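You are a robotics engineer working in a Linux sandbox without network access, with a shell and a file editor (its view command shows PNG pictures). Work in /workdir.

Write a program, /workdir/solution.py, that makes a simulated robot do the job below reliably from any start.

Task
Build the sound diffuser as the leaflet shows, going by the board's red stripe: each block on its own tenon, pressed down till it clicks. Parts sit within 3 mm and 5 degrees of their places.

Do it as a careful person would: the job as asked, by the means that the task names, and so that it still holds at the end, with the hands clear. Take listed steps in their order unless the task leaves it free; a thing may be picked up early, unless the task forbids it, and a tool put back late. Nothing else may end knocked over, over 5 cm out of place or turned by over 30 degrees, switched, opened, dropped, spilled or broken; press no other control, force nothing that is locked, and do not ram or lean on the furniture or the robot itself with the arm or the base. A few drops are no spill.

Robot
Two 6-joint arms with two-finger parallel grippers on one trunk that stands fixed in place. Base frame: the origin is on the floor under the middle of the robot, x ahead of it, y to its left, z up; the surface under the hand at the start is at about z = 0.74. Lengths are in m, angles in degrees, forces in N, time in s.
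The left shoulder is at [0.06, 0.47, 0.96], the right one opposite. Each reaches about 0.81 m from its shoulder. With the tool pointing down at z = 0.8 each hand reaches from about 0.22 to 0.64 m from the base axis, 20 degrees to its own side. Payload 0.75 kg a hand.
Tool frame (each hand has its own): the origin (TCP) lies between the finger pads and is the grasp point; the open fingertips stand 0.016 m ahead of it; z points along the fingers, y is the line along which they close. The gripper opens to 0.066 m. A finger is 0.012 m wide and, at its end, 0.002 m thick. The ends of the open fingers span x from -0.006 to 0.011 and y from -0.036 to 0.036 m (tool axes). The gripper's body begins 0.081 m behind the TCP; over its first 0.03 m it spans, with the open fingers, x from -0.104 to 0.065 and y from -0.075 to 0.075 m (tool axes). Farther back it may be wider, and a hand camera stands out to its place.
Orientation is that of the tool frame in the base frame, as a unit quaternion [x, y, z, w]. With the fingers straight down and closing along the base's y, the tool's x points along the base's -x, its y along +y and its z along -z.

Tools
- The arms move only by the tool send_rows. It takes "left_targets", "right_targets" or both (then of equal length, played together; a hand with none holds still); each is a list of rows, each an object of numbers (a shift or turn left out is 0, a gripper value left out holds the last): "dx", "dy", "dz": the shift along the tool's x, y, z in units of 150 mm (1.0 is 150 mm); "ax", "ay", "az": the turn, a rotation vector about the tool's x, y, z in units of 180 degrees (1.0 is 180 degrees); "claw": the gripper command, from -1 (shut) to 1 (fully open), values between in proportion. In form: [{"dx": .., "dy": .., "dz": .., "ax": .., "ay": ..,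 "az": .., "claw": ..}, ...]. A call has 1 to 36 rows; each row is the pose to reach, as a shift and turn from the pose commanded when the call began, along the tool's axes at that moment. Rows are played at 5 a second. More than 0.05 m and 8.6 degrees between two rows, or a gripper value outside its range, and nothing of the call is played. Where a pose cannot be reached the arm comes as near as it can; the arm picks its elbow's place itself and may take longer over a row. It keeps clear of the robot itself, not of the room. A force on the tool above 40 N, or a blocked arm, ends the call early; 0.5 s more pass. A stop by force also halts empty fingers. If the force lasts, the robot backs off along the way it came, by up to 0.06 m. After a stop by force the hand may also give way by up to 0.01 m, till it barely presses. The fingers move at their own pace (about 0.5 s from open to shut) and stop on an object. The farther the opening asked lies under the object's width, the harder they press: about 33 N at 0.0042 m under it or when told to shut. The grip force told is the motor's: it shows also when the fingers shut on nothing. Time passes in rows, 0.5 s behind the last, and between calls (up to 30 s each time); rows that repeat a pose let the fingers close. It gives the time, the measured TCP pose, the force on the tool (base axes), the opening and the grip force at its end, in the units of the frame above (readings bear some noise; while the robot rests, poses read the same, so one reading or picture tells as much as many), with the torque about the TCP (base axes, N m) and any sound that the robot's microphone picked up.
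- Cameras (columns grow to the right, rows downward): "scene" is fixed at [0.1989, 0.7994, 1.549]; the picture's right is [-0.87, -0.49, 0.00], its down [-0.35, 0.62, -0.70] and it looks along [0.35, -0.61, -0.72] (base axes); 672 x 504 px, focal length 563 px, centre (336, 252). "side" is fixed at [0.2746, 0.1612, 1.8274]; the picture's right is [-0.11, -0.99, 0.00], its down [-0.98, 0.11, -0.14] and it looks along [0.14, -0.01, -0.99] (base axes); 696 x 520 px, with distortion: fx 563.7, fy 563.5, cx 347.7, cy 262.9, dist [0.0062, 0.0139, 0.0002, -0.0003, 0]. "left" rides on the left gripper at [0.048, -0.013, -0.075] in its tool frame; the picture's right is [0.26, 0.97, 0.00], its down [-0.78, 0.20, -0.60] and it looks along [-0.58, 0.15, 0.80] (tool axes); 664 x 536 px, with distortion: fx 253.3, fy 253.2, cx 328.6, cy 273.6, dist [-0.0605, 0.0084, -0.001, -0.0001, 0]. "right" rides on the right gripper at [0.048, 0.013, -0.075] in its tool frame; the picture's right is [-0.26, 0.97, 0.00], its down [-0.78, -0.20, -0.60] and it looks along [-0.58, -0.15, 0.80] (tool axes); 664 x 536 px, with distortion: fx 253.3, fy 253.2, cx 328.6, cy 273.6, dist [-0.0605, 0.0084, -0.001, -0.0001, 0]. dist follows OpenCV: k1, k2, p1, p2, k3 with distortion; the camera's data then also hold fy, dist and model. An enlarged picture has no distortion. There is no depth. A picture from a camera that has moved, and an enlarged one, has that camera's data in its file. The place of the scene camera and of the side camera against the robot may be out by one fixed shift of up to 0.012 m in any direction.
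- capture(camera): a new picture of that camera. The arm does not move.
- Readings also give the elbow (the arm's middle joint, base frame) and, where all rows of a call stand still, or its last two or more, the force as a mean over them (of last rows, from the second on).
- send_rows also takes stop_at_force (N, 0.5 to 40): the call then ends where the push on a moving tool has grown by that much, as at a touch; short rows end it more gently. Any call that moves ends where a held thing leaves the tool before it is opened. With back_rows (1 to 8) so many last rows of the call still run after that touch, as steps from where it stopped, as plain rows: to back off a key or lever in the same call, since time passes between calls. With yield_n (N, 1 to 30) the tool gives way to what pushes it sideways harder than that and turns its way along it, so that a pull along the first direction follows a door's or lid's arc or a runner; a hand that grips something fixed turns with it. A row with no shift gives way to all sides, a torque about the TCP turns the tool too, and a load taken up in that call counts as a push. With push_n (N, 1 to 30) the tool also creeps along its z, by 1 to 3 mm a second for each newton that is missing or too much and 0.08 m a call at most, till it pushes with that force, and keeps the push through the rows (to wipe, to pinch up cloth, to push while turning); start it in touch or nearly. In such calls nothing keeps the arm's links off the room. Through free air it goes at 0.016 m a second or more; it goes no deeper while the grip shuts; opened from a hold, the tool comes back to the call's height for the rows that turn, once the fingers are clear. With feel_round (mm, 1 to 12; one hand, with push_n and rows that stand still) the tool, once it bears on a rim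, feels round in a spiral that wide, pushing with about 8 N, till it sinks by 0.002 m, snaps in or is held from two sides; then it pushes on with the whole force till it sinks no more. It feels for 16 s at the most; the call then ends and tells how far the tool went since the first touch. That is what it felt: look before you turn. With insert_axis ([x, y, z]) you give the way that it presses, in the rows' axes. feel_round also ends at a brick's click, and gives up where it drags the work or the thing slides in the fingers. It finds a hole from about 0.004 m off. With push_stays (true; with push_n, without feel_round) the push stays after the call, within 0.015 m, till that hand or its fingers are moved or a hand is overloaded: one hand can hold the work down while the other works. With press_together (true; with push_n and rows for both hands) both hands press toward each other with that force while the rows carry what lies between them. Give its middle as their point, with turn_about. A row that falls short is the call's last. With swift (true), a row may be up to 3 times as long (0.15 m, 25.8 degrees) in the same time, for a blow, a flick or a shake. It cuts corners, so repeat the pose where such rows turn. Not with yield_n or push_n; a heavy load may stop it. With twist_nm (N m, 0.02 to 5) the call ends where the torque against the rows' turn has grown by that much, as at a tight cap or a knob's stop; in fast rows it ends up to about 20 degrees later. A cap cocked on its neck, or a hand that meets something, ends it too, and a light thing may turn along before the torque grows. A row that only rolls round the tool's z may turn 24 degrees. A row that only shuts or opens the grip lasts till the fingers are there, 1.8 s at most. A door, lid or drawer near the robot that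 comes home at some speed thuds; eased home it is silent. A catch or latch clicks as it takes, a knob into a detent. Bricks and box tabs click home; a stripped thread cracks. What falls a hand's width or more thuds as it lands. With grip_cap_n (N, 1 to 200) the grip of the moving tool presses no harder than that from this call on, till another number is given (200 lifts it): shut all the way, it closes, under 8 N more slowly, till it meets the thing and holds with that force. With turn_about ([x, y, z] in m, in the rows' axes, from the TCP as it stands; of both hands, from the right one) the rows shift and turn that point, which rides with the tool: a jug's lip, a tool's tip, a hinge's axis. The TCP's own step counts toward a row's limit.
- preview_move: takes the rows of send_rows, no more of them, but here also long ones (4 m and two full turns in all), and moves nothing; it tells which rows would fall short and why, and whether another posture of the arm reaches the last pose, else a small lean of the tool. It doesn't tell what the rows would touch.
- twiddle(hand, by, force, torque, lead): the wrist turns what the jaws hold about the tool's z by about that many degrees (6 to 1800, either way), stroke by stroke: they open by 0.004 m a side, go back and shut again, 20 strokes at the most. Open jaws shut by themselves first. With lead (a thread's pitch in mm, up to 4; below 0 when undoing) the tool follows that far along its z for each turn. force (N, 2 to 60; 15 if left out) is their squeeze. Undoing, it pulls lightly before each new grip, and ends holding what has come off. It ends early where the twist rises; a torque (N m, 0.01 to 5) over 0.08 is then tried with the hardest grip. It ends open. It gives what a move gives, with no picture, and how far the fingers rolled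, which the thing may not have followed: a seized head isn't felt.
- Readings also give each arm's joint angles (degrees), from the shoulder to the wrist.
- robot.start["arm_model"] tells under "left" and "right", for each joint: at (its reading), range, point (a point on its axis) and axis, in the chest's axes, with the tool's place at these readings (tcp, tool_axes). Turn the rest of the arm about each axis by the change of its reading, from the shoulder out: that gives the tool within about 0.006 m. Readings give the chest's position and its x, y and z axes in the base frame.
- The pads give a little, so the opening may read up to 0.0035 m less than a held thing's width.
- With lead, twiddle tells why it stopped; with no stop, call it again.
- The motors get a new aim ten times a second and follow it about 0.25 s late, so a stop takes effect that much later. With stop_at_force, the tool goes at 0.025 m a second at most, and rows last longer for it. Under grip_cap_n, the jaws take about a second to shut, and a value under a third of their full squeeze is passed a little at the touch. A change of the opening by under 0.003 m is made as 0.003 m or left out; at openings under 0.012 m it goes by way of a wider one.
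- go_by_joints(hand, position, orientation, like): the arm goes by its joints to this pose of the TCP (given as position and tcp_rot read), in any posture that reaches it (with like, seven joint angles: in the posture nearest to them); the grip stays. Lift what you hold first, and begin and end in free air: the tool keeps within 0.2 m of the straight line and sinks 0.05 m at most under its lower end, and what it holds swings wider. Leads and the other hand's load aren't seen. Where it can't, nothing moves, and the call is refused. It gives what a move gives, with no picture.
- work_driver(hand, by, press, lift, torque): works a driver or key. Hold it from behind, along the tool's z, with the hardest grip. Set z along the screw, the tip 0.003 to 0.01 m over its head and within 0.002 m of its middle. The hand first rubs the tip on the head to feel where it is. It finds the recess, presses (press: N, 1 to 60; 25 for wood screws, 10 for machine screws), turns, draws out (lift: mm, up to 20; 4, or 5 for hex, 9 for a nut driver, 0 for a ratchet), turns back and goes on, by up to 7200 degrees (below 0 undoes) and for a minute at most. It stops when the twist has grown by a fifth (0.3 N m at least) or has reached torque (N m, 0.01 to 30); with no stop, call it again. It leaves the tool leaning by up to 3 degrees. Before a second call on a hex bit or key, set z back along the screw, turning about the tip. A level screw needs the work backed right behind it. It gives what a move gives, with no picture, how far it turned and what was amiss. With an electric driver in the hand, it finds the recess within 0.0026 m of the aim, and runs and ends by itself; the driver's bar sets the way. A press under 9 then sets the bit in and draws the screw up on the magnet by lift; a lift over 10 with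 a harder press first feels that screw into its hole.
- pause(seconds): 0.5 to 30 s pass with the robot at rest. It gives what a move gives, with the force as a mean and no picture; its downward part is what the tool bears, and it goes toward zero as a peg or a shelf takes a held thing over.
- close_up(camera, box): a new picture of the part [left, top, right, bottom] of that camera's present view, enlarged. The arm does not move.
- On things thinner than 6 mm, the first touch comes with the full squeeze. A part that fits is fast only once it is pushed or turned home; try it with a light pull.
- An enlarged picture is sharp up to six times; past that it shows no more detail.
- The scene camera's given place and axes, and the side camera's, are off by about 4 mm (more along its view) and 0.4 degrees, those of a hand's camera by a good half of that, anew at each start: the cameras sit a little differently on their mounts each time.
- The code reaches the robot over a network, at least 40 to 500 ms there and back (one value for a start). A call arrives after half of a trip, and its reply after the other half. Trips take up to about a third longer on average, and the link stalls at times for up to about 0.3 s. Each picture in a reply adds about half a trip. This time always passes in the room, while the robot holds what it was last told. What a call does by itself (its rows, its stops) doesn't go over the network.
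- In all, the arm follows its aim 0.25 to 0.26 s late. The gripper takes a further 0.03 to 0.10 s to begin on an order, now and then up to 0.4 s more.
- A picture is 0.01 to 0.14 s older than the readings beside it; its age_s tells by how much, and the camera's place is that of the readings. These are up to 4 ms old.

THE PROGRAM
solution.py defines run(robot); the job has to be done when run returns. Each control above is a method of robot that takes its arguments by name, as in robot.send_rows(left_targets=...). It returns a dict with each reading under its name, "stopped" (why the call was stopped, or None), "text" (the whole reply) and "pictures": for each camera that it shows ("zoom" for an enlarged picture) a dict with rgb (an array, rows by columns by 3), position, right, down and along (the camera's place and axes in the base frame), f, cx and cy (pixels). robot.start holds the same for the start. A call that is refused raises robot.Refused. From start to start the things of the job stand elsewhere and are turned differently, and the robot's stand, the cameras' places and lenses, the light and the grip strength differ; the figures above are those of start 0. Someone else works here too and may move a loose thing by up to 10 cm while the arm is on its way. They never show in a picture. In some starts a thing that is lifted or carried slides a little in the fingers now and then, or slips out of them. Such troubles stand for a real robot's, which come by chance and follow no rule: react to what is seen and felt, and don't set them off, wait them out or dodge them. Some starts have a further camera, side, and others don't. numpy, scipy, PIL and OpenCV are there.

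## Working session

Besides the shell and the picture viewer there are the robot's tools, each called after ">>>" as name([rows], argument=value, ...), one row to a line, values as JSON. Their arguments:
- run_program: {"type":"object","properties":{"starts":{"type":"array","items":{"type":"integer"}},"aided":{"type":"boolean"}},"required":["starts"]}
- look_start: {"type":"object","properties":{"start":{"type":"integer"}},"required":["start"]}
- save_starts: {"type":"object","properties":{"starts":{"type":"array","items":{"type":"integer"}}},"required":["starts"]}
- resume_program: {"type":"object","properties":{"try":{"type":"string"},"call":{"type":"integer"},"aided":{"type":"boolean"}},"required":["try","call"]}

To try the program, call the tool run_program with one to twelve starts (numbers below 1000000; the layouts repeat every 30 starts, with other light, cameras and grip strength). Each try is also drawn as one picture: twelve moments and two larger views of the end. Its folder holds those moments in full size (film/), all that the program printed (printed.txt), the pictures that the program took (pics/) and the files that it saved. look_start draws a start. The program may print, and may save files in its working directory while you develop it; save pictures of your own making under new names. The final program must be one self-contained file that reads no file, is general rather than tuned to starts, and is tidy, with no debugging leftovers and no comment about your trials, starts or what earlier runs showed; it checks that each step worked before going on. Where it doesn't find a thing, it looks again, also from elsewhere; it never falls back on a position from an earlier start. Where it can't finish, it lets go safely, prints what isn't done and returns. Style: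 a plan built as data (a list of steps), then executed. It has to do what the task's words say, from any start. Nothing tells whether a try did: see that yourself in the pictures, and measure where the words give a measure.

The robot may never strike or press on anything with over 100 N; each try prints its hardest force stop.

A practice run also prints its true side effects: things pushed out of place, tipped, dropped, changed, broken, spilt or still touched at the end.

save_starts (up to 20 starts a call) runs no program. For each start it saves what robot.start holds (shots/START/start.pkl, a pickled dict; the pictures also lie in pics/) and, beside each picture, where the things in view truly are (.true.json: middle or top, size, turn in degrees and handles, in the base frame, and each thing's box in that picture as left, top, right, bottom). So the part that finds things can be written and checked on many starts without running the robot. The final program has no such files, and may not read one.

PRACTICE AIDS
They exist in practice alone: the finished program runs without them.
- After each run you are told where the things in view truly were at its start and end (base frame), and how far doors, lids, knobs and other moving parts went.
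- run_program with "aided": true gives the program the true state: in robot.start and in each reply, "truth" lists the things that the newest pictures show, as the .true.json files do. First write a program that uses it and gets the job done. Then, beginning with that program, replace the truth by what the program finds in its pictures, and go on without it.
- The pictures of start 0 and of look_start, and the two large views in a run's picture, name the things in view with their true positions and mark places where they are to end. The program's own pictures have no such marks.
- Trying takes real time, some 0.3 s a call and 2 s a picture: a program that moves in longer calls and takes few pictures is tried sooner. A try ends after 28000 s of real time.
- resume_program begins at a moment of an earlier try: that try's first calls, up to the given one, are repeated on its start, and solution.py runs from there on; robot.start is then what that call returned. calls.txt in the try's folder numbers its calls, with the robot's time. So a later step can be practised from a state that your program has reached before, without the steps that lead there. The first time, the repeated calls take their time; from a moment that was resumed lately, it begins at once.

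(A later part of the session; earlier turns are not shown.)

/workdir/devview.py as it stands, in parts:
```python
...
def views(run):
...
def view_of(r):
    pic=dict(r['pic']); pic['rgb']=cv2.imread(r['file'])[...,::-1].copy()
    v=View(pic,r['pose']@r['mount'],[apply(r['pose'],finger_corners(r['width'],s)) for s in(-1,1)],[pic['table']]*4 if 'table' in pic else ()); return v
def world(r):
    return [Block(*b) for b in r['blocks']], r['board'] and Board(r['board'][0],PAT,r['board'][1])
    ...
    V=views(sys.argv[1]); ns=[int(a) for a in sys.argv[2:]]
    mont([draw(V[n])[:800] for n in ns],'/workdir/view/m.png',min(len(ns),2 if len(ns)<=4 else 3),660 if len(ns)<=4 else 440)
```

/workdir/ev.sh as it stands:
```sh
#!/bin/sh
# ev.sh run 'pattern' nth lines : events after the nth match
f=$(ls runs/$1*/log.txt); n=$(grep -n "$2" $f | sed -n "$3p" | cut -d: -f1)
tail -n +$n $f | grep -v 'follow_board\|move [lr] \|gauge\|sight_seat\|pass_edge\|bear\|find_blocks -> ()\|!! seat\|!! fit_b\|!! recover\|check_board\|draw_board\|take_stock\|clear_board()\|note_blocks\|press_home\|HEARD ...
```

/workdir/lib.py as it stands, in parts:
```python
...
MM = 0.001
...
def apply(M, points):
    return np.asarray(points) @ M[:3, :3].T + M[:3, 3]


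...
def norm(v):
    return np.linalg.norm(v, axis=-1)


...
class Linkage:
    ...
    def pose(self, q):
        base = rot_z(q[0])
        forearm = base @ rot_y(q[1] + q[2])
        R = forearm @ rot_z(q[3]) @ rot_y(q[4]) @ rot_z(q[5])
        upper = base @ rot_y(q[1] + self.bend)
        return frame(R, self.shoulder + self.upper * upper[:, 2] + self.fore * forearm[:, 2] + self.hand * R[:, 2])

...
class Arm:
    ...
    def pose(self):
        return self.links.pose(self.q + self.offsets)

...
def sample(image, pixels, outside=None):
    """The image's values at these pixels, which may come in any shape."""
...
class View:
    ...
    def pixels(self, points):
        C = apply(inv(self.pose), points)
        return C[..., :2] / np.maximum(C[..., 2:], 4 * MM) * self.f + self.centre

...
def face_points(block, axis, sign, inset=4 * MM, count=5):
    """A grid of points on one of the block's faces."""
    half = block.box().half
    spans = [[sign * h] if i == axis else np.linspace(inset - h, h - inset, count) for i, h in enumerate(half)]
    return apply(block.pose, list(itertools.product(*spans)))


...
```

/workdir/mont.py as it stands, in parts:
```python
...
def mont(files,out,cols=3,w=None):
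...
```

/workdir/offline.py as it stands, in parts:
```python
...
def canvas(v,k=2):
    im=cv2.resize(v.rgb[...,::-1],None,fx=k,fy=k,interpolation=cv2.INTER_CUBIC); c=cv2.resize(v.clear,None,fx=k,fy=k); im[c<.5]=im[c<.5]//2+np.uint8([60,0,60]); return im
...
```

>>> run_program(starts=[72,73,74,75,76,77,78,79,80,81,82,83])

```text
start 72: the program ran to its end; ended at 1408 s after 869 calls; force stops 0; side effects: none; picture: runs/033_start72/film.png
truly, at the start (base frame, m): diffuser board middle [0.575, 0.125, 0.756], turned -97.0 degrees; low block middle [0.448, 0.469, 0.756], turned -83.0 degrees; low block middle [0.47, -0.073, 0.756], turned -90.0 degrees; low block middle [0.456, 0.395, 0.756], turned -83.0 degrees; low block middle [0.443, -0.163, 0.756], turned 87.0 degrees; low block middle [0.464, 0.324, 0.756], turned -83.0 degrees; short block middle [0.324, -0.176, 0.757], turned -147.0 degrees; short block middle [0.514, 0.476, 0.768], turned -83.0 degrees; short block middle [0.537, -0.075, 0.768], turned -90.0 degrees; short block middle [0.522, 0.405, 0.768], turned -83.0 degrees; medium block middle [0.537, -0.144, 0.78], turned -90.0 degrees; medium block middle [0.531, 0.333, 0.78], turned -83.0 degrees; medium block middle [0.537, -0.217, 0.78], turned -90.0 degrees; medium block middle [0.581, 0.483, 0.78], turned -83.0 degrees; medium block middle [0.604, -0.075, 0.78], turned -90.0 degrees; tall block middle [0.589, 0.413, 0.792], turned -83.0 degrees
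truly, at the end (base frame, m): diffuser board middle [0.321, 0.16, 0.756], turned -97.0 degrees; low block middle [0.391, 0.077, 0.774], turned -97.0 degrees; low block middle [0.254, 0.169, 0.774], turned 172.0 degrees; low block middle [0.332, 0.196, 0.774], turned -98.0 degrees; low block middle [0.286, 0.127, 0.774], turned 82.0 degrees; low block middle [0.373, 0.228, 0.774], turned -97.0 degrees; short block middle [0.336, 0.233, 0.786], turned 84.0 degrees; short block middle [0.4, 0.15, 0.786], turned -7.0 degrees; short block middle [0.258, 0.206, 0.786], turned -98.0 degrees; short block middle [0.354, 0.081, 0.786], turned -97.0 degrees; medium block middle [0.295, 0.201, 0.798], turned -98.0 degrees; medium block middle [0.41, 0.223, 0.798], turned -97.0 degrees; medium block middle [0.322, 0.123, 0.798], turned -7.0 degrees; medium block middle [0.364, 0.155, 0.798], turned 172.0 degrees; medium block middle [0.244, 0.095, 0.798], turned -7.0 degrees; tall block middle [0.396, 0.113, 0.81], turned -7.0 degrees
fit the teal block in row 1, column 3: the teal block is not where it was
All blocks are fitted and have clicked.

start 73: the program ran to its end; ended at 1353 s after 859 calls; force stops 0; side effects: none; picture: runs/033_start73/film.png
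truly, at the start (base frame, m): diffuser board middle [0.575, 0.128, 0.756], turned -106.0 degrees; low block middle [0.464, 0.487, 0.756], turned -92.0 degrees; low block middle [0.47, -0.073, 0.756], turned -90.0 degrees; low block middle [0.462, 0.412, 0.756], turned -92.0 degrees; low block middle [0.47, -0.145, 0.756], turned -90.0 degrees; low block middle [0.46, 0.341, 0.756], turned -92.0 degrees; short block middle [0.332, -0.192, 0.757], turned -31.0 degrees; short block middle [0.531, 0.484, 0.768], turned -92.0 degrees; short block middle [0.537, -0.075, 0.768], turned -90.0 degrees; short block middle [0.529, 0.413, 0.768], turned -92.0 degrees; medium block middle [0.537, -0.144, 0.78], turned -90.0 degrees; medium block middle [0.527, 0.34, 0.78], turned -92.0 degrees; medium block middle [0.537, -0.217, 0.78], turned -90.0 degrees; medium block middle [0.598, 0.481, 0.78], turned -92.0 degrees; medium block middle [0.604, -0.075, 0.78], turned -90.0 degrees; tall block middle [0.596, 0.411, 0.792], turned -92.0 degrees
truly, at the end (base frame, m): diffuser board middle [0.359, 0.183, 0.756], turned -105.0 degrees; low block middle [0.417, 0.091, 0.774], turned -105.0 degrees; low block middle [0.319, 0.155, 0.774], turned -15.0 degrees; low block middle [0.419, 0.244, 0.774], turned -105.0 degrees; low block middle [0.293, 0.201, 0.774], turned 75.0 degrees; low block middle [0.374, 0.218, 0.774], turned -105.0 degrees; short block middle [0.383, 0.253, 0.786], turned -15.0 degrees; short block middle [0.436, 0.163, 0.786], turned -105.0 degrees; short block middle [0.302, 0.236, 0.786], turned -105.0 degrees; short block middle [0.382, 0.101, 0.786], turned -105.0 degrees; medium block middle [0.355, 0.146, 0.798], turned -15.0 degrees; medium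 block middle [0.455, 0.235, 0.798], turned -105.0 degrees; medium block middle [0.338, 0.227, 0.798], turned -16.0 degrees; medium block middle [0.4, 0.172, 0.798], turned -105.0 degrees; medium block middle [0.274, 0.129, 0.798], turned -15.0 degrees; tall block middle [0.427, 0.127, 0.81], turned -15.0 degrees
fit the teal block in row 5, column 2: the teal block is not where it was
All blocks are fitted and have clicked.

start 74: the program ran to its end; ended at 1130 s after 958 calls; force stops 0; side effects: none; picture: runs/033_start74/film.png
truly, at the start (base frame, m): diffuser board middle [0.541, 0.231, 0.756], turned -95.0 degrees; low block middle [0.463, 0.585, 0.756], turned -95.0 degrees; low block middle [0.47, 0.027, 0.756], turned -90.0 degrees; low block middle [0.457, 0.51, 0.756], turned -95.0 degrees; low block middle [0.338, -0.081, 0.752], turned 5.0 degrees; low block middle [0.451, 0.44, 0.756], turned -95.0 degrees; short block middle [0.453, -0.116, 0.761], turned 87.0 degrees; short block middle [0.529, 0.578, 0.768], turned -95.0 degrees; short block middle [0.537, 0.025, 0.768], turned -90.0 degrees; short block middle [0.524, 0.508, 0.768], turned -95.0 degrees; medium block middle [0.537, -0.044, 0.78], turned -90.0 degrees; medium block middle [0.518, 0.436, 0.78], turned -95.0 degrees; medium block middle [0.537, -0.117, 0.78], turned -90.0 degrees; medium block middle [0.596, 0.573, 0.78], turned -95.0 degrees; medium block middle [0.604, 0.025, 0.78], turned -90.0 degrees; tall block middle [0.59, 0.503, 0.792], turned -95.0 degrees
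truly, at the end (base frame, m): diffuser board middle [0.367, 0.224, 0.756], turned -94.0 degrees; low block middle [0.442, 0.144, 0.774], turned -94.0 degrees; low block middle [0.3, 0.229, 0.774], turned 175.0 degrees; low block middle [0.416, 0.294, 0.774], turned -94.0 degrees; low block middle [0.334, 0.189, 0.774], turned 86.0 degrees; low block middle [0.376, 0.26, 0.774], turned 176.0 degrees; short block middle [0.327, 0.406, 0.764], turned -165.0 degrees; short block middle [0.447, 0.218, 0.786], turned -95.0 degrees; short block middle [0.537, 0.026, 0.768], turned -90.0 degrees; short block middle [0.405, 0.147, 0.786], turned -94.0 degrees; medium block middle [0.537, -0.044, 0.78], turned -90.0 degrees; medium block middle [0.518, 0.436, 0.78], turned -95.0 degrees; medium block middle [0.537, -0.117, 0.78], turned -90.0 degrees; medium block middle [0.596, 0.573, 0.78], turned -95.0 degrees; medium block middle [0.604, 0.025, 0.78], turned -90.0 degrees; tall block middle [0.59, 0.503, 0.792], turned -95.0 degrees
fit the teal block in row 3, column 1: the block does not go down into its place
fit the teal block in row 3, column 1: the block does not go down into its place
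fit the teal block in row 3, column 1: the block does not go down into its place
fit the teal block in row 3, column 1: the block does not go down into its place
fit the teal block in row 3, column 1: the block does not go down into its place
fit the teal block in row 3, column 1: the block does not go down into its place
fit the teal block in row 3, column 1: the block does not go down into its place
fit the teal block in row 3, column 1: the block does not go down into its place
Not done: fit the teal block in row 3, column 1; fit the teal block in row 5, column 2; fit the orange block in row 1, column 1; fit the orange block in row 2, column 3; fit the orange block in row 3, column 4; fit the orange block in row 4, column 2; fit the orange block in row 5, column 5; fit the black block in row 1, column 4; fit the black block in row 2, column 2; fit the black block in row 3, column 5; fit the black block in row 4, column 3; fit the black block in row 5, column 1; check the finished diffuser

start 75: the program ran to its end; ended at 1460 s after 997 calls; force stops 0; side effects: none; picture: runs/033_start75/film.png
truly, at the start (base frame, m): diffuser board middle [0.544, 0.131, 0.756], turned -88.0 degrees; low block middle [0.457, 0.475, 0.756], turned -90.0 degrees; low block middle [0.446, -0.062, 0.756], turned -86.0 degrees; low block middle [0.457, 0.4, 0.756], turned -90.0 degrees; low block middle [0.45, -0.133, 0.756], turned -86.0 degrees; low block middle [0.458, 0.329, 0.756], turned -90.0 degrees; short block middle [0.432, -0.186, 0.761], turned -106.0 degrees; short block middle [0.524, 0.474, 0.768], turned -90.0 degrees; short block middle [0.512, -0.059, 0.768], turned -86.0 degrees; short block middle [0.524, 0.403, 0.768], turned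 -90.0 degrees; medium block middle [0.517, -0.128, 0.78], turned -86.0 degrees; medium block middle [0.525, 0.331, 0.78], turned -90.0 degrees; medium block middle [0.521, -0.201, 0.78], turned -86.0 degrees; medium block middle [0.591, 0.474, 0.78], turned -90.0 degrees; medium block middle [0.579, -0.055, 0.78], turned -86.0 degrees; tall block middle [0.591, 0.404, 0.792], turned -90.0 degrees
truly, at the end (base frame, m): diffuser board middle [0.313, 0.154, 0.756], turned -88.0 degrees; low block middle [0.396, 0.083, 0.774], turned -88.0 degrees; low block middle [0.284, 0.116, 0.774], turned -88.0 degrees; low block middle [0.354, 0.23, 0.774], turned -88.0 degrees; low block middle [0.246, 0.151, 0.774], turned -178.0 degrees; low block middle [0.318, 0.191, 0.774], turned -178.0 degrees; short block middle [0.317, 0.228, 0.786], turned 92.0 degrees; short block middle [0.393, 0.157, 0.786], turned -87.0 degrees; short block middle [0.244, 0.188, 0.786], turned -88.0 degrees; short block middle [0.359, 0.082, 0.786], turned -88.0 degrees; medium block middle [0.321, 0.117, 0.798], turned 2.0 degrees; medium block middle [0.391, 0.231, 0.798], turned -89.0 degrees; medium block middle [0.281, 0.19, 0.798], turned -88.0 degrees; medium block middle [0.356, 0.156, 0.798], turned -178.0 degrees; medium block middle [0.248, 0.077, 0.798], turned -178.0 degrees; tall block middle [0.395, 0.12, 0.81], turned -88.0 degrees
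fit the orange block in row 3, column 4: stopped in row 4 (left hand): the held thing left the tool; the commanded pose is now the measured one
fit the orange block in row 5, column 5: stopped in row 6 (left hand): the held thing left the tool; the commanded pose is now the measured one
All blocks are fitted and have clicked.

start 76: the program ran to its end; ended at 1112 s after 799 calls; force stops 0; side effects: none; picture: runs/033_start76/film.png
truly, at the start (base frame, m): diffuser board middle [0.599, 0.216, 0.756], turned 5.0 degrees; low block middle [0.47, 0.578, 0.756], turned -90.0 degrees; low block middle [0.46, 0.014, 0.756], turned -89.0 degrees; low block middle [0.47, 0.503, 0.756], turned -90.0 degrees; low block middle [0.461, -0.058, 0.756], turned -89.0 degrees; low block middle [0.47, 0.432, 0.756], turned -90.0 degrees; short block middle [0.462, -0.131, 0.768], turned -89.0 degrees; short block middle [0.537, 0.577, 0.768], turned -90.0 degrees; short block middle [0.527, 0.012, 0.768], turned -89.0 degrees; short block middle [0.537, 0.506, 0.768], turned -90.0 degrees; medium block middle [0.528, -0.057, 0.78], turned -89.0 degrees; medium block middle [0.537, 0.433, 0.78], turned -90.0 degrees; medium block middle [0.529, -0.13, 0.78], turned -89.0 degrees; medium block middle [0.604, 0.576, 0.78], turned -90.0 degrees; medium block middle [0.594, 0.013, 0.78], turned -89.0 degrees; tall block middle [0.604, 0.506, 0.792], turned -90.0 degrees
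truly, at the end (base frame, m): diffuser board middle [0.343, 0.22, 0.756], turned 5.0 degrees; low block middle [0.306, 0.223, 0.774], turned -85.0 degrees; low block middle [0.382, 0.192, 0.774], turned -175.0 degrees; low block middle [0.41, 0.306, 0.774], turned -85.0 degrees; low block middle [0.349, 0.152, 0.774], turned -85.0 degrees; low block middle [0.266, 0.256, 0.774], turned -175.0 degrees; short block middle [0.269, 0.22, 0.786], turned -85.0 degrees; short block middle [0.336, 0.3, 0.786], turned -85.0 degrees; short block middle [0.312, 0.149, 0.786], turned -175.0 degrees; short block middle [0.413, 0.269, 0.786], turned -175.0 degrees; medium block middle [0.379, 0.229, 0.798], turned -85.0 degrees; medium block middle [0.262, 0.293, 0.798], turned 5.0 degrees; medium block middle [0.309, 0.186, 0.798], turned -85.0 degrees; medium block middle [0.339, 0.263, 0.798], turned -85.0 degrees; medium block middle [0.422, 0.158, 0.798], turned 95.0 degrees; tall block middle [0.302, 0.26, 0.81], turned -175.0 degrees
All blocks are fitted and have clicked.

start 77: the program ran to its end; ended at 1296 s after 848 calls; force stops 0; side effects: none; picture: runs/033_start77/film.png
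truly, at the start (base frame, m): diffuser board middle [0.515, 0.222, 0.756], turned -83.0 degrees; low block middle [0.451, 0.57, 0.756], turned -92.0 degrees; low block middle [0.451, 0.017, 0.756], turned -87.0 degrees; low block middle [0.448, 0.496, 0.756], turned -92.0 degrees; low block middle [0.454, -0.055, 0.756], turned -87.0 degrees; low block middle [0.445, 0.424, 0.756], turned -92.0 degrees; short block middle [0.459, -0.107, 0.761], turned 105.0 degrees; short block middle [0.518, 0.566, 0.768], turned -92.0 degrees; short block middle [0.518, 0.018, 0.768], turned -87.0 degrees; short block middle [0.515, 0.495, 0.768], turned -92.0 degrees; medium block middle [0.521, -0.051, 0.78], turned -87.0 degrees; medium block middle [0.512, 0.423, 0.78], turned -92.0 degrees; medium block middle [0.525, -0.124, 0.78], turned -87.0 degrees; medium block middle [0.585, 0.563, 0.78], turned -92.0 degrees; medium block middle [0.584, 0.021, 0.78], turned -87.0 degrees; tall block middle [0.582, 0.493, 0.792], turned -92.0 degrees
truly, at the end (base frame, m): diffuser board middle [0.361, 0.229, 0.756], turned -83.0 degrees; low block middle [0.449, 0.164, 0.774], turned -84.0 degrees; low block middle [0.334, 0.189, 0.774], turned 6.0 degrees; low block middle [0.395, 0.307, 0.774], turned -84.0 degrees; low block middle [0.293, 0.221, 0.774], turned -173.0 degrees; low block middle [0.363, 0.266, 0.774], turned 96.0 degrees; short block middle [0.359, 0.303, 0.786], turned 97.0 degrees; short block middle [0.441, 0.238, 0.786], turned -83.0 degrees; short block middle [0.289, 0.258, 0.786], turned -84.0 degrees; short block middle [0.412, 0.16, 0.786], turned -83.0 degrees; medium block middle [0.371, 0.193, 0.798], turned 7.0 degrees; medium block middle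 [0.432, 0.311, 0.798], turned -84.0 degrees; medium block middle [0.326, 0.262, 0.798], turned 6.0 degrees; medium block middle [0.404, 0.234, 0.798], turned -84.0 degrees; medium block middle [0.302, 0.148, 0.798], turned -173.0 degrees; tall block middle [0.4, 0.271, 0.81], turned -83.0 degrees
fit the teal block in row 3, column 1: the teal block is not where it was
All blocks are fitted and have clicked.

start 78: the program ran to its end; ended at 1058 s after 839 calls; force stops 0; side effects: none; picture: runs/033_start78/film.png
truly, at the start (base frame, m): diffuser board middle [0.508, 0.212, 0.756], turned -88.0 degrees; low block middle [0.449, 0.556, 0.756], turned -86.0 degrees; low block middle [0.47, 0.027, 0.756], turned -90.0 degrees; low block middle [0.455, 0.481, 0.756], turned -86.0 degrees; low block middle [0.452, -0.066, 0.756], turned -172.0 degrees; low block middle [0.46, 0.41, 0.756], turned -86.0 degrees; short block middle [0.312, -0.064, 0.757], turned 140.0 degrees; short block middle [0.516, 0.56, 0.768], turned -86.0 degrees; short block middle [0.537, 0.025, 0.768], turned -90.0 degrees; short block middle [0.521, 0.489, 0.768], turned -86.0 degrees; medium block middle [0.537, -0.044, 0.78], turned -90.0 degrees; medium block middle [0.527, 0.417, 0.78], turned -86.0 degrees; medium block middle [0.537, -0.117, 0.78], turned -90.0 degrees; medium block middle [0.582, 0.564, 0.78], turned -86.0 degrees; medium block middle [0.604, 0.025, 0.78], turned -90.0 degrees; tall block middle [0.588, 0.494, 0.792], turned -86.0 degrees
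truly, at the end (base frame, m): diffuser board middle [0.361, 0.234, 0.756], turned -89.0 degrees; low block middle [0.443, 0.162, 0.774], turned -89.0 degrees; low block middle [0.331, 0.196, 0.774], turned -89.0 degrees; low block middle [0.402, 0.309, 0.774], turned -88.0 degrees; low block middle [0.293, 0.232, 0.774], turned -179.0 degrees; low block middle [0.366, 0.271, 0.774], turned -89.0 degrees; short block middle [0.365, 0.308, 0.786], turned 92.0 degrees; short block middle [0.441, 0.236, 0.786], turned -89.0 degrees; short block middle [0.292, 0.269, 0.786], turned -178.0 degrees; short block middle [0.406, 0.161, 0.786], turned -88.0 degrees; medium block middle [0.368, 0.197, 0.798], turned -89.0 degrees; medium block middle [0.439, 0.31, 0.798], turned -88.0 degrees; medium block middle [0.329, 0.27, 0.798], turned -89.0 degrees; medium block middle [0.404, 0.235, 0.798], turned -88.0 degrees; medium block middle [0.295, 0.158, 0.798], turned 91.0 degrees; tall block middle [0.442, 0.199, 0.81], turned 2.0 degrees
All blocks are fitted and have clicked.

start 79: the program ran to its end; ended at 1223 s after 919 calls; force stops 0; side effects: none; picture: runs/033_start79/film.png
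truly, at the start (base frame, m): diffuser board middle [0.551, 0.138, 0.756], turned 169.0 degrees; low block middle [0.455, 0.48, 0.756], turned -89.0 degrees; low block middle [0.458, -0.076, 0.756], turned -92.0 degrees; low block middle [0.457, 0.405, 0.756], turned -89.0 degrees; low block middle [0.455, -0.148, 0.756], turned -92.0 degrees; low block middle [0.459, 0.334, 0.756], turned -89.0 degrees; short block middle [0.44, -0.207, 0.761], turned -15.0 degrees; short block middle [0.522, 0.48, 0.768], turned -89.0 degrees; short block middle [0.525, -0.081, 0.768], turned -92.0 degrees; short block middle [0.524, 0.409, 0.768], turned -89.0 degrees; medium block middle [0.522, -0.15, 0.78], turned -92.0 degrees; medium block middle [0.526, 0.337, 0.78], turned -89.0 degrees; medium block middle [0.519, -0.223, 0.78], turned -92.0 degrees; medium block middle [0.589, 0.481, 0.78], turned -89.0 degrees; medium block middle [0.592, -0.084, 0.78], turned -92.0 degrees; tall block middle [0.591, 0.41, 0.792], turned -89.0 degrees
truly, at the end (base frame, m): diffuser board middle [0.338, 0.169, 0.756], turned 169.0 degrees; low block middle [0.251, 0.105, 0.774], turned 170.0 degrees; low block middle [0.308, 0.207, 0.774], turned -11.0 degrees; low block middle [0.403, 0.113, 0.774], turned -101.0 degrees; low block middle [0.351, 0.236, 0.774], turned -11.0 degrees; low block middle [0.373, 0.157, 0.774], turned -101.0 degrees; short block middle [0.41, 0.15, 0.786], turned -11.0 degrees; short block middle [0.323, 0.091, 0.786], turned 170.0 degrees; short block middle [0.387, 0.229, 0.786], turned -11.0 degrees; short block middle [0.258, 0.141, 0.786], turned 169.0 degrees; medium block middle [0.38, 0.193, 0.798], turned -10.0 degrees; medium block middle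 [0.396, 0.077, 0.798], turned -101.0 degrees; medium block middle [0.301, 0.17, 0.798], turned -10.0 degrees; medium block middle [0.33, 0.127, 0.798], turned 169.0 degrees; medium block middle [0.278, 0.25, 0.798], turned -101.0 degrees; tall block middle [0.287, 0.098, 0.81], turned -101.0 degrees
fit the orange block in row 5, column 5: stopped in row 4 (left hand): the held thing left the tool; the commanded pose is now the measured one
fit the orange block in row 5, column 5: stopped in row 1 (left hand): the held thing left the tool; the commanded pose is now the measured one
All blocks are fitted and have clicked.

start 80: the program ran to its end; ended at 1523 s after 861 calls; force stops 0; side effects: none; picture: runs/033_start80/film.png
truly, at the start (base frame, m): diffuser board middle [0.569, 0.235, 0.756], turned -97.0 degrees; low block middle [0.442, 0.573, 0.756], turned -85.0 degrees; low block middle [0.47, 0.027, 0.756], turned -90.0 degrees; low block middle [0.449, 0.499, 0.756], turned -85.0 degrees; low block middle [0.37, -0.041, 0.752], turned -126.0 degrees; low block middle [0.455, 0.428, 0.756], turned -85.0 degrees; short block middle [0.334, -0.157, 0.757], turned -88.0 degrees; short block middle [0.509, 0.578, 0.768], turned -85.0 degrees; short block middle [0.537, 0.025, 0.768], turned -90.0 degrees; short block middle [0.515, 0.508, 0.768], turned -85.0 degrees; medium block middle [0.537, -0.044, 0.78], turned -90.0 degrees; medium block middle [0.522, 0.436, 0.78], turned -85.0 degrees; medium block middle [0.537, -0.117, 0.78], turned -90.0 degrees; medium block middle [0.575, 0.584, 0.78], turned -85.0 degrees; medium block middle [0.604, 0.025, 0.78], turned -90.0 degrees; tall block middle [0.582, 0.514, 0.792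], turned -85.0 degrees
truly, at the end (base frame, m): diffuser board middle [0.354, 0.232, 0.756], turned -96.0 degrees; low block middle [0.425, 0.149, 0.774], turned -96.0 degrees; low block middle [0.286, 0.24, 0.774], turned 173.0 degrees; low block middle [0.405, 0.301, 0.774], turned -97.0 degrees; low block middle [0.319, 0.199, 0.774], turned 172.0 degrees; low block middle [0.364, 0.268, 0.774], turned -97.0 degrees; short block middle [0.368, 0.305, 0.786], turned 173.0 degrees; short block middle [0.433, 0.223, 0.786], turned -97.0 degrees; short block middle [0.29, 0.276, 0.786], turned -7.0 degrees; short block middle [0.388, 0.154, 0.786], turned -96.0 degrees; medium block middle [0.356, 0.195, 0.798], turned -6.0 degrees; medium block middle [0.442, 0.297, 0.798], turned -97.0 degrees; medium block middle [0.327, 0.272, 0.798], turned -8.0 degrees; medium block middle [0.397, 0.227, 0.798], turned 174.0 degrees; medium block middle [0.278, 0.166, 0.798], turned 84.0 degrees; tall block middle [0.429, 0.186, 0.81], turned -6.0 degrees
fit the orange block in row 2, column 3: stopped in row 4 (left hand): the held thing left the tool; the commanded pose is now the measured one
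All blocks are fitted and have clicked.

start 81: the program ran to its end; ended at 1278 s after 849 calls; force stops 0; side effects: none; picture: runs/033_start81/film.png
truly, at the start (base frame, m): diffuser board middle [0.586, 0.181, 0.756], turned 13.0 degrees; low block middle [0.47, 0.528, 0.756], turned -90.0 degrees; low block middle [0.45, -0.031, 0.756], turned -87.0 degrees; low block middle [0.47, 0.453, 0.756], turned -90.0 degrees; low block middle [0.453, -0.102, 0.756], turned -87.0 degrees; low block middle [0.47, 0.382, 0.756], turned -90.0 degrees; short block middle [0.44, -0.182, 0.761], turned 58.0 degrees; short block middle [0.537, 0.527, 0.768], turned -90.0 degrees; short block middle [0.517, -0.029, 0.768], turned -87.0 degrees; short block middle [0.537, 0.456, 0.768], turned -90.0 degrees; medium block middle [0.52, -0.098, 0.78], turned -87.0 degrees; medium block middle [0.537, 0.383, 0.78], turned -90.0 degrees; medium block middle [0.523, -0.171, 0.78], turned -87.0 degrees; medium block middle [0.604, 0.526, 0.78], turned -90.0 degrees; medium block middle [0.584, -0.027, 0.78], turned -87.0 degrees; tall block middle [0.604, 0.456, 0.792], turned -90.0 degrees
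truly, at the end (base frame, m): diffuser board middle [0.331, 0.192, 0.756], turned 15.0 degrees; low block middle [0.249, 0.216, 0.774], turned -165.0 degrees; low block middle [0.375, 0.172, 0.774], turned -75.0 degrees; low block middle [0.383, 0.288, 0.774], turned -75.0 degrees; low block middle [0.348, 0.127, 0.774], turned 15.0 degrees; low block middle [0.294, 0.189, 0.774], turned -166.0 degrees; short block middle [0.258, 0.18, 0.786], turned 15.0 degrees; short block middle [0.311, 0.27, 0.786], turned -75.0 degrees; short block middle [0.313, 0.117, 0.786], turned 15.0 degrees; short block middle [0.392, 0.253, 0.786], turned -165.0 degrees; medium block middle [0.366, 0.208, 0.798], turned -165.0 degrees; medium block middle [0.24, 0.251, 0.798], turned 105.0 degrees; medium block middle [0.303, 0.153, 0.798], turned -75.0 degrees; medium block middle [0.32, 0.234, 0.798], turned -165.0 degrees; medium block middle [0.42, 0.145, 0.798], turned -166.0 degrees; tall block middle [0.347, 0.279, 0.81], turned -75.0 degrees
fit the orange block in row 5, column 5: stopped in row 4 (right hand): the held thing left the tool; the commanded pose is now the measured one
All blocks are fitted and have clicked.

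start 82: the program ran to its end; ended at 1424 s after 960 calls; force stops 0; side effects: none; picture: runs/033_start82/film.png
truly, at the start (base frame, m): diffuser board middle [0.554, 0.191, 0.756], turned -93.0 degrees; low block middle [0.47, 0.528, 0.756], turned -90.0 degrees; low block middle [0.47, -0.023, 0.756], turned -90.0 degrees; low block middle [0.47, 0.453, 0.756], turned -90.0 degrees; low block middle [0.466, -0.145, 0.756], turned 10.0 degrees; low block middle [0.47, 0.382, 0.756], turned -90.0 degrees; short block middle [0.301, -0.164, 0.757], turned 160.0 degrees; short block middle [0.537, 0.527, 0.768], turned -90.0 degrees; short block middle [0.537, -0.025, 0.768], turned -90.0 degrees; short block middle [0.537, 0.456, 0.768], turned -90.0 degrees; medium block middle [0.537, -0.094, 0.78], turned -90.0 degrees; medium block middle [0.537, 0.383, 0.78], turned -90.0 degrees; medium block middle [0.537, -0.167, 0.78], turned -90.0 degrees; medium block middle [0.604, 0.526, 0.78], turned -90.0 degrees; medium block middle [0.604, -0.025, 0.78], turned -90.0 degrees; tall block middle [0.604, 0.456, 0.792], turned -90.0 degrees
truly, at the end (base frame, m): diffuser board middle [0.35, 0.214, 0.756], turned -93.0 degrees; low block middle [0.425, 0.136, 0.774], turned -93.0 degrees; low block middle [0.282, 0.219, 0.774], turned -94.0 degrees; low block middle [0.397, 0.286, 0.774], turned -93.0 degrees; low block middle [0.317, 0.179, 0.774], turned -5.0 degrees; low block middle [0.358, 0.251, 0.774], turned 175.0 degrees; short block middle [0.361, 0.288, 0.786], turned -3.0 degrees; short block middle [0.43, 0.21, 0.786], turned -93.0 degrees; short block middle [0.284, 0.256, 0.786], turned -3.0 degrees; short block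 middle [0.389, 0.138, 0.786], turned -93.0 degrees; medium block middle [0.354, 0.177, 0.798], turned -3.0 degrees; medium block middle [0.434, 0.284, 0.798], turned -93.0 degrees; medium block middle [0.321, 0.253, 0.798], turned -93.0 degrees; medium block middle [0.393, 0.212, 0.798], turned 176.0 degrees; medium block middle [0.278, 0.145, 0.798], turned -3.0 degrees; tall block middle [0.428, 0.173, 0.81], turned -4.0 degrees
fit the orange block in row 4, column 2: stopped in row 4 (left hand): the held thing left the tool; the commanded pose is now the measured one
fit the black block in row 3, column 5: stopped in row 4 (left hand): the held thing left the tool; the commanded pose is now the measured one
All blocks are fitted and have clicked.

start 83: the program ran to its end; ended at 1162 s after 847 calls; force stops 0; side effects: none; picture: runs/033_start83/film.png
truly, at the start (base frame, m): diffuser board middle [0.535, 0.128, 0.756], turned -102.0 degrees; low block middle [0.461, 0.485, 0.756], turned -92.0 degrees; low block middle [0.47, -0.073, 0.756], turned -90.0 degrees; low block middle [0.458, 0.41, 0.756], turned -92.0 degrees; low block middle [0.47, -0.145, 0.756], turned -90.0 degrees; low block middle [0.455, 0.339, 0.756], turned -92.0 degrees; short block middle [0.343, -0.189, 0.757], turned -14.0 degrees; short block middle [0.528, 0.48, 0.768], turned -92.0 degrees; short block middle [0.537, -0.075, 0.768], turned -90.0 degrees; short block middle [0.525, 0.409, 0.768], turned -92.0 degrees; medium block middle [0.537, -0.144, 0.78], turned -90.0 degrees; medium block middle [0.522, 0.337, 0.78], turned -92.0 degrees; medium block middle [0.537, -0.217, 0.78], turned -90.0 degrees; medium block middle [0.595, 0.477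, 0.78], turned -92.0 degrees; medium block middle [0.604, -0.075, 0.78], turned -90.0 degrees; tall block middle [0.592, 0.407, 0.792], turned -92.0 degrees
truly, at the end (base frame, m): diffuser board middle [0.345, 0.18, 0.756], turned -101.0 degrees; low block middle [0.41, 0.093, 0.774], turned -101.0 degrees; low block middle [0.308, 0.149, 0.774], turned -10.0 degrees; low block middle [0.401, 0.245, 0.774], turned -101.0 degrees; low block middle [0.278, 0.193, 0.774], turned -101.0 degrees; low block middle [0.358, 0.215, 0.774], turned -11.0 degrees; short block middle [0.364, 0.252, 0.786], turned 79.0 degrees; short block middle [0.424, 0.165, 0.786], turned -101.0 degrees; short block middle [0.285, 0.229, 0.786], turned -101.0 degrees; short block middle [0.374, 0.099, 0.786], turned -101.0 degrees; medium block middle [0.321, 0.222, 0.798], turned -11.0 degrees; medium block middle [0.437, 0.238, 0.798], turned -101.0 degrees; medium block middle [0.344, 0.143, 0.798], turned -10.0 degrees; medium block middle [0.387, 0.172, 0.798], turned -101.0 degrees; medium block middle [0.264, 0.12, 0.798], turned -11.0 degrees; tall block middle [0.417, 0.129, 0.81], turned -11.0 degrees
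All blocks are fitted and have clicked.
```

```bash
cd /workdir && ./ev.sh 033_start74 'fit_block((2, 0))' 1 30 170; grep -n "teal.*tilt90" runs/033_start74/log.txt | cut -c1-200 | head -8
```

```text
 fit_block((2, 0)) #285
   plan_move -> (<G right skew0 cost0.4>, [[340.0, -90.0, 757.5] y0.0 t90.0]) 
  pick(<teal [0.449, -0.113, 0.762] tilt90 m0.84 e1>, <G right skew0 cost0.4>) #285
  put_down(right, [[340.0, -90.0, 757.5] y0.0 t90.0]) #295
   plan_move -> (<G right skew0 cost6.9>, [[300.0, -10.0, 764.0] y-60.0 t0.0]) 
  pick(<teal [0.34, -0.09, 0.758] tilt90 m0.85 e1>, <G right skew0 cost6.9>) #301
  put_down(right, [[300.0, -10.0, 764.0] y-60.0 t0.0]) #312
  pick(<teal [0.3, -0.01, 0.764] tilt0 m0.82 e1>, <G left skew0 cost0.1>) #318
 recover() #384
   plan_move -> (<G left skew0 cost0.0>, [[540.0, 290.0, 764.0] y-15.0 t0.0]) 
  put_down(left, [[540.0, 290.0, 764.0] y-15.0 t0.0]) #386
 fit_block((2, 0)) #403
  pick(<teal [0.538, 0.288, 0.764] tilt0 m0.91 e1>, <G left skew0 cost0.0>) #403
 recover() #466
   plan_move -> (<G left skew0 cost0.0>, [[320.0, 410.0, 764.0] y-15.0 t0.0]) 
  put_down(left, [[320.0, 410.0, 764.0] y-15.0 t0.0]) #468
 fit_block((2, 0)) #483
  pick(<teal [0.322, 0.409, 0.764] tilt0 m0.89 e1>, <G left skew0 cost0.1>) #483
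 recover() #546
   plan_move -> (<G left skew0 cost0.0>, [[320.0, 410.0, 764.0] y15.0 t0.0]) 
  put_down(left, [[320.0, 410.0, 764.0] y15.0 t0.0]) #548
 fit_block((2, 0)) #563
  pick(<teal [0.321, 0.41, 0.764] tilt0 m0.87 e1>, <G left skew0 cost0.1>) #563
 recover() #626
   plan_move -> (<G left skew0 cost0.0>, [[320.0, 410.0, 764.0] y-45.0 t0.0]) 
  put_down(left, [[320.0, 410.0, 764.0] y-45.0 t0.0]) #628
 fit_block((2, 0)) #643
  pick(<teal [0.321, 0.41, 0.764] tilt0 m0.90 e1>, <G left skew0 cost0.1>) #643
 recover() #706
   plan_move -> (<G left skew0 cost0.0>, [[320.0, 410.0, 764.0] y45.0 t0.0]) 
104:    find_blocks -> (<teal [0.449, -0.115, 0.76] tilt90 m0.76 e0>) cpu1.1
380:  pick(<teal [0.449, -0.113, 0.762] tilt90 m0.84 e1>, <G right skew0 cost0.4>) #285 t371
396:  pick(<teal [0.34, -0.09, 0.758] tilt90 m0.85 e1>, <G right skew0 cost6.9>) #301 t395
```

```bash
cd /workdir && cat > t20.py <<'E'
from devview import *
V=views(sys.argv[1]); c=np.array(eval(sys.argv[2])); last=None
for n,r in V.items():
    bs,_=world(r); b=[b for b in bs if norm(b.at-c)<.03]
    s=b and (b[0].kind,b[0].ends_known,tuple(b[0].pose[:3,2].round(0)))
    if s!=last: print(n,s)
    last=s
print(list(V)[:60])
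E
python3 t20.py 033_start74 "(.449,-.113,.762)"; sed -n 100,112p runs/033_start74/log.txt | cut -c1-150;  sed -n 380,420p runs/033_start74/log.txt | grep -v "move" | cut -c1-150
```

```text
5 []
86 ('teal', False, (np.float64(0.0), np.float64(1.0), np.float64(0.0)))
205 ('teal', True, (np.float64(-0.0), np.float64(-1.0), np.float64(-0.0)))
297 []
[5, 7, 9, 12, 14, 16, 18, 20, 22, 25, 27, 38, 40, 42, 44, 47, 50, 52, 55, 59, 62, 65, 67, 69, 71, 73, 75, 77, 79, 81, 84, 86, 88, 92, 94, 100, 102, 106, 119, 121, 127, 129, 133, 146, 148, 154, 156, 159, 164, 177, 179, 185, 187, 191, 203, 205, 211, 213, 216, 220]
    find_blocks -> () 
   note_blocks -> v81 cream5 teal3 orange5 black5 
  move l [[300.0, 469.9, 1000.0] y180.0 t180.0] off[0.6, -0.4, 0.3, -0.2, -0.2, -0.1] F[13.0, -1.0, 2.0] w66.0 #82
  move r [[305.5, -187.0, 986.4] y-128.7 t180.0] off[-0.1, 0.4, -1.1, 0.3, -0.1, 0.3] F[-8.0, -10.0, -4.0] w66.0 #83
    find_blocks -> (<teal [0.449, -0.115, 0.76] tilt90 m0.76 e0>) cpu1.1
   note_blocks -> v84 cream5 teal4 orange5 black5 cpu1.1
  move r [[470.9, -187.8, 986.4] y-143.8 t180.0] off[-1.6, 0.8, 0.2, -0.1, 0.3, 0.2] F[-18.0, -12.0, -6.0] w66.0 #85
    find_blocks -> () cpu1.2
   note_blocks -> v86 cream5 teal4 orange5 black5 cpu1.3
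  move r [[569.3, -214.1, 976.5] y-151.8 t165.0] off[0.1, -0.8, -0.4, 0.0, 0.3, -0.3] F[-20.0, -8.0, -4.0] w66.0 #87
    find_blocks -> () 
   note_blocks -> v88 cream5 teal4 orange5 black5 
 fit_block((0, 4)) #88 t142
  pick(<teal [0.449, -0.113, 0.762] tilt90 m0.84 e1>, <G right skew0 cost0.4>) #285 t371
     find_blocks -> () 
    note_blocks -> v289 cream0 teal2 orange5 black5 
   pick -> True 
  put_down(right, [[340.0, -90.0, 757.5] y0.0 t90.0]) #295 t386
    gauge -> [[-9.3, 0.3, 12.3] y-151.3 t90.4] before0.00 sup0.85 fits1 
  pick(<teal [0.34, -0.09, 0.758] tilt90 m0.85 e1>, <G right skew0 cost6.9>) #301 t395
     find_blocks -> () 
    note_blocks -> v306 cream0 teal2 orange5 black5 
   pick -> True 
  put_down(right, [[300.0, -10.0, 764.0] y-60.0 t0.0]) #312 t408
    gauge -> [[10.6, 0.3, 14.0] y180.0 t139.5] before0.00 sup0.82 fits1 
  pick(<teal [0.3, -0.01, 0.764] tilt0 m0.82 e1>, <G left skew0 cost0.1>) #318 t417
     find_blocks -> () 
    note_blocks -> v323 cream0 teal2 orange5 black5 
```

```bash
cd /workdir && cat > t21.py <<'E'
from devview import *
V=views(sys.argv[1]); ims=[]
for a in sys.argv[2:]:
    n,c=a.split(':'); r=V[int(n)]; v=view_of(r); c=np.array(eval(c)); bs,_=world(r); b=min(bs,key=lambda b:norm(b.at-c))
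    im=canvas(v,5); im=np.clip(255*(im/255.)**.6,0,255).astype(np.uint8)
    for sign in (-1,1):
        sight = v.eye - apply(b.pose, (0, 0, sign * b.height / 2))
        middle, rim = face_points(b, 2, sign, 12 * MM), face_points(b, 2, sign, 4 * MM, 2)
        facing = sign * b.pose[:3, 2] @ sight / norm(sight)
        if facing>0.1:
            print(n,sign,'facing %.2f res %.0f'%(facing,facing*v.f/norm(sight)),sample(v.tone,v.pixels(rim))[:,0],np.percentile(sample(v.tone,v.pixels(middle))[:,0],[10,30,50,90]))
            for p in v.pixels(np.vstack([middle,rim])): cv2.circle(im,tuple(((p+.5)*5).astype(int)),1,(0,0,255),-1)
    p=(v.pixels(b.at)*5).astype(int); im=np.ascontiguousarray(np.pad(im,((250,250),(250,250),(0,0)))[p[1]:p[1]+500,p[0]:p[0]+500]); cv2.putText(im,n,(10,30),0,1,(0,255,255),2); ims.append(im)
mont(ims,'/workdir/view/m.png',3,500)
E
python3 t21.py 033_start74 "203:(.449,-.113,.762)" "289:(.449,-.113,.762)" "306:(.34,-.09,.76)" "323:(.3,-.01,.76)" "84:(.449,-.113,.762)" "86:(.449,-.113,.762)"
```

```text
203 1 facing 0.55 res 726 [-0.24 -0.35 -0.86 -0.74] [-0.87 -0.85 -0.84 -0.82]
289 1 facing 0.22 res 338 [-0.99 -0.79 -0.93 -0.83] [-1.95 -1.76 -1.63 -1.29]
306 1 facing 0.77 res 1382 [-0.65 -0.48 -0.86 -0.98] [-1.72 -1.57 -1.09 -0.86]
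323 1 facing 0.93 res 1503 [-0.38 -0.37 -0.35 -0.63] [-1.19 -1.12 -1.03 -0.57]
84 1 facing 0.64 res 423 [-0.26 -1.28 -0.74 -0.53] [-0.31 -0.29 -0.27 -0.24]
86 -1 facing 0.22 res 181 [-0.86 -0.83 -0.46 -0.31] [-1.52 -1.32 -1.1  -0.77]
```

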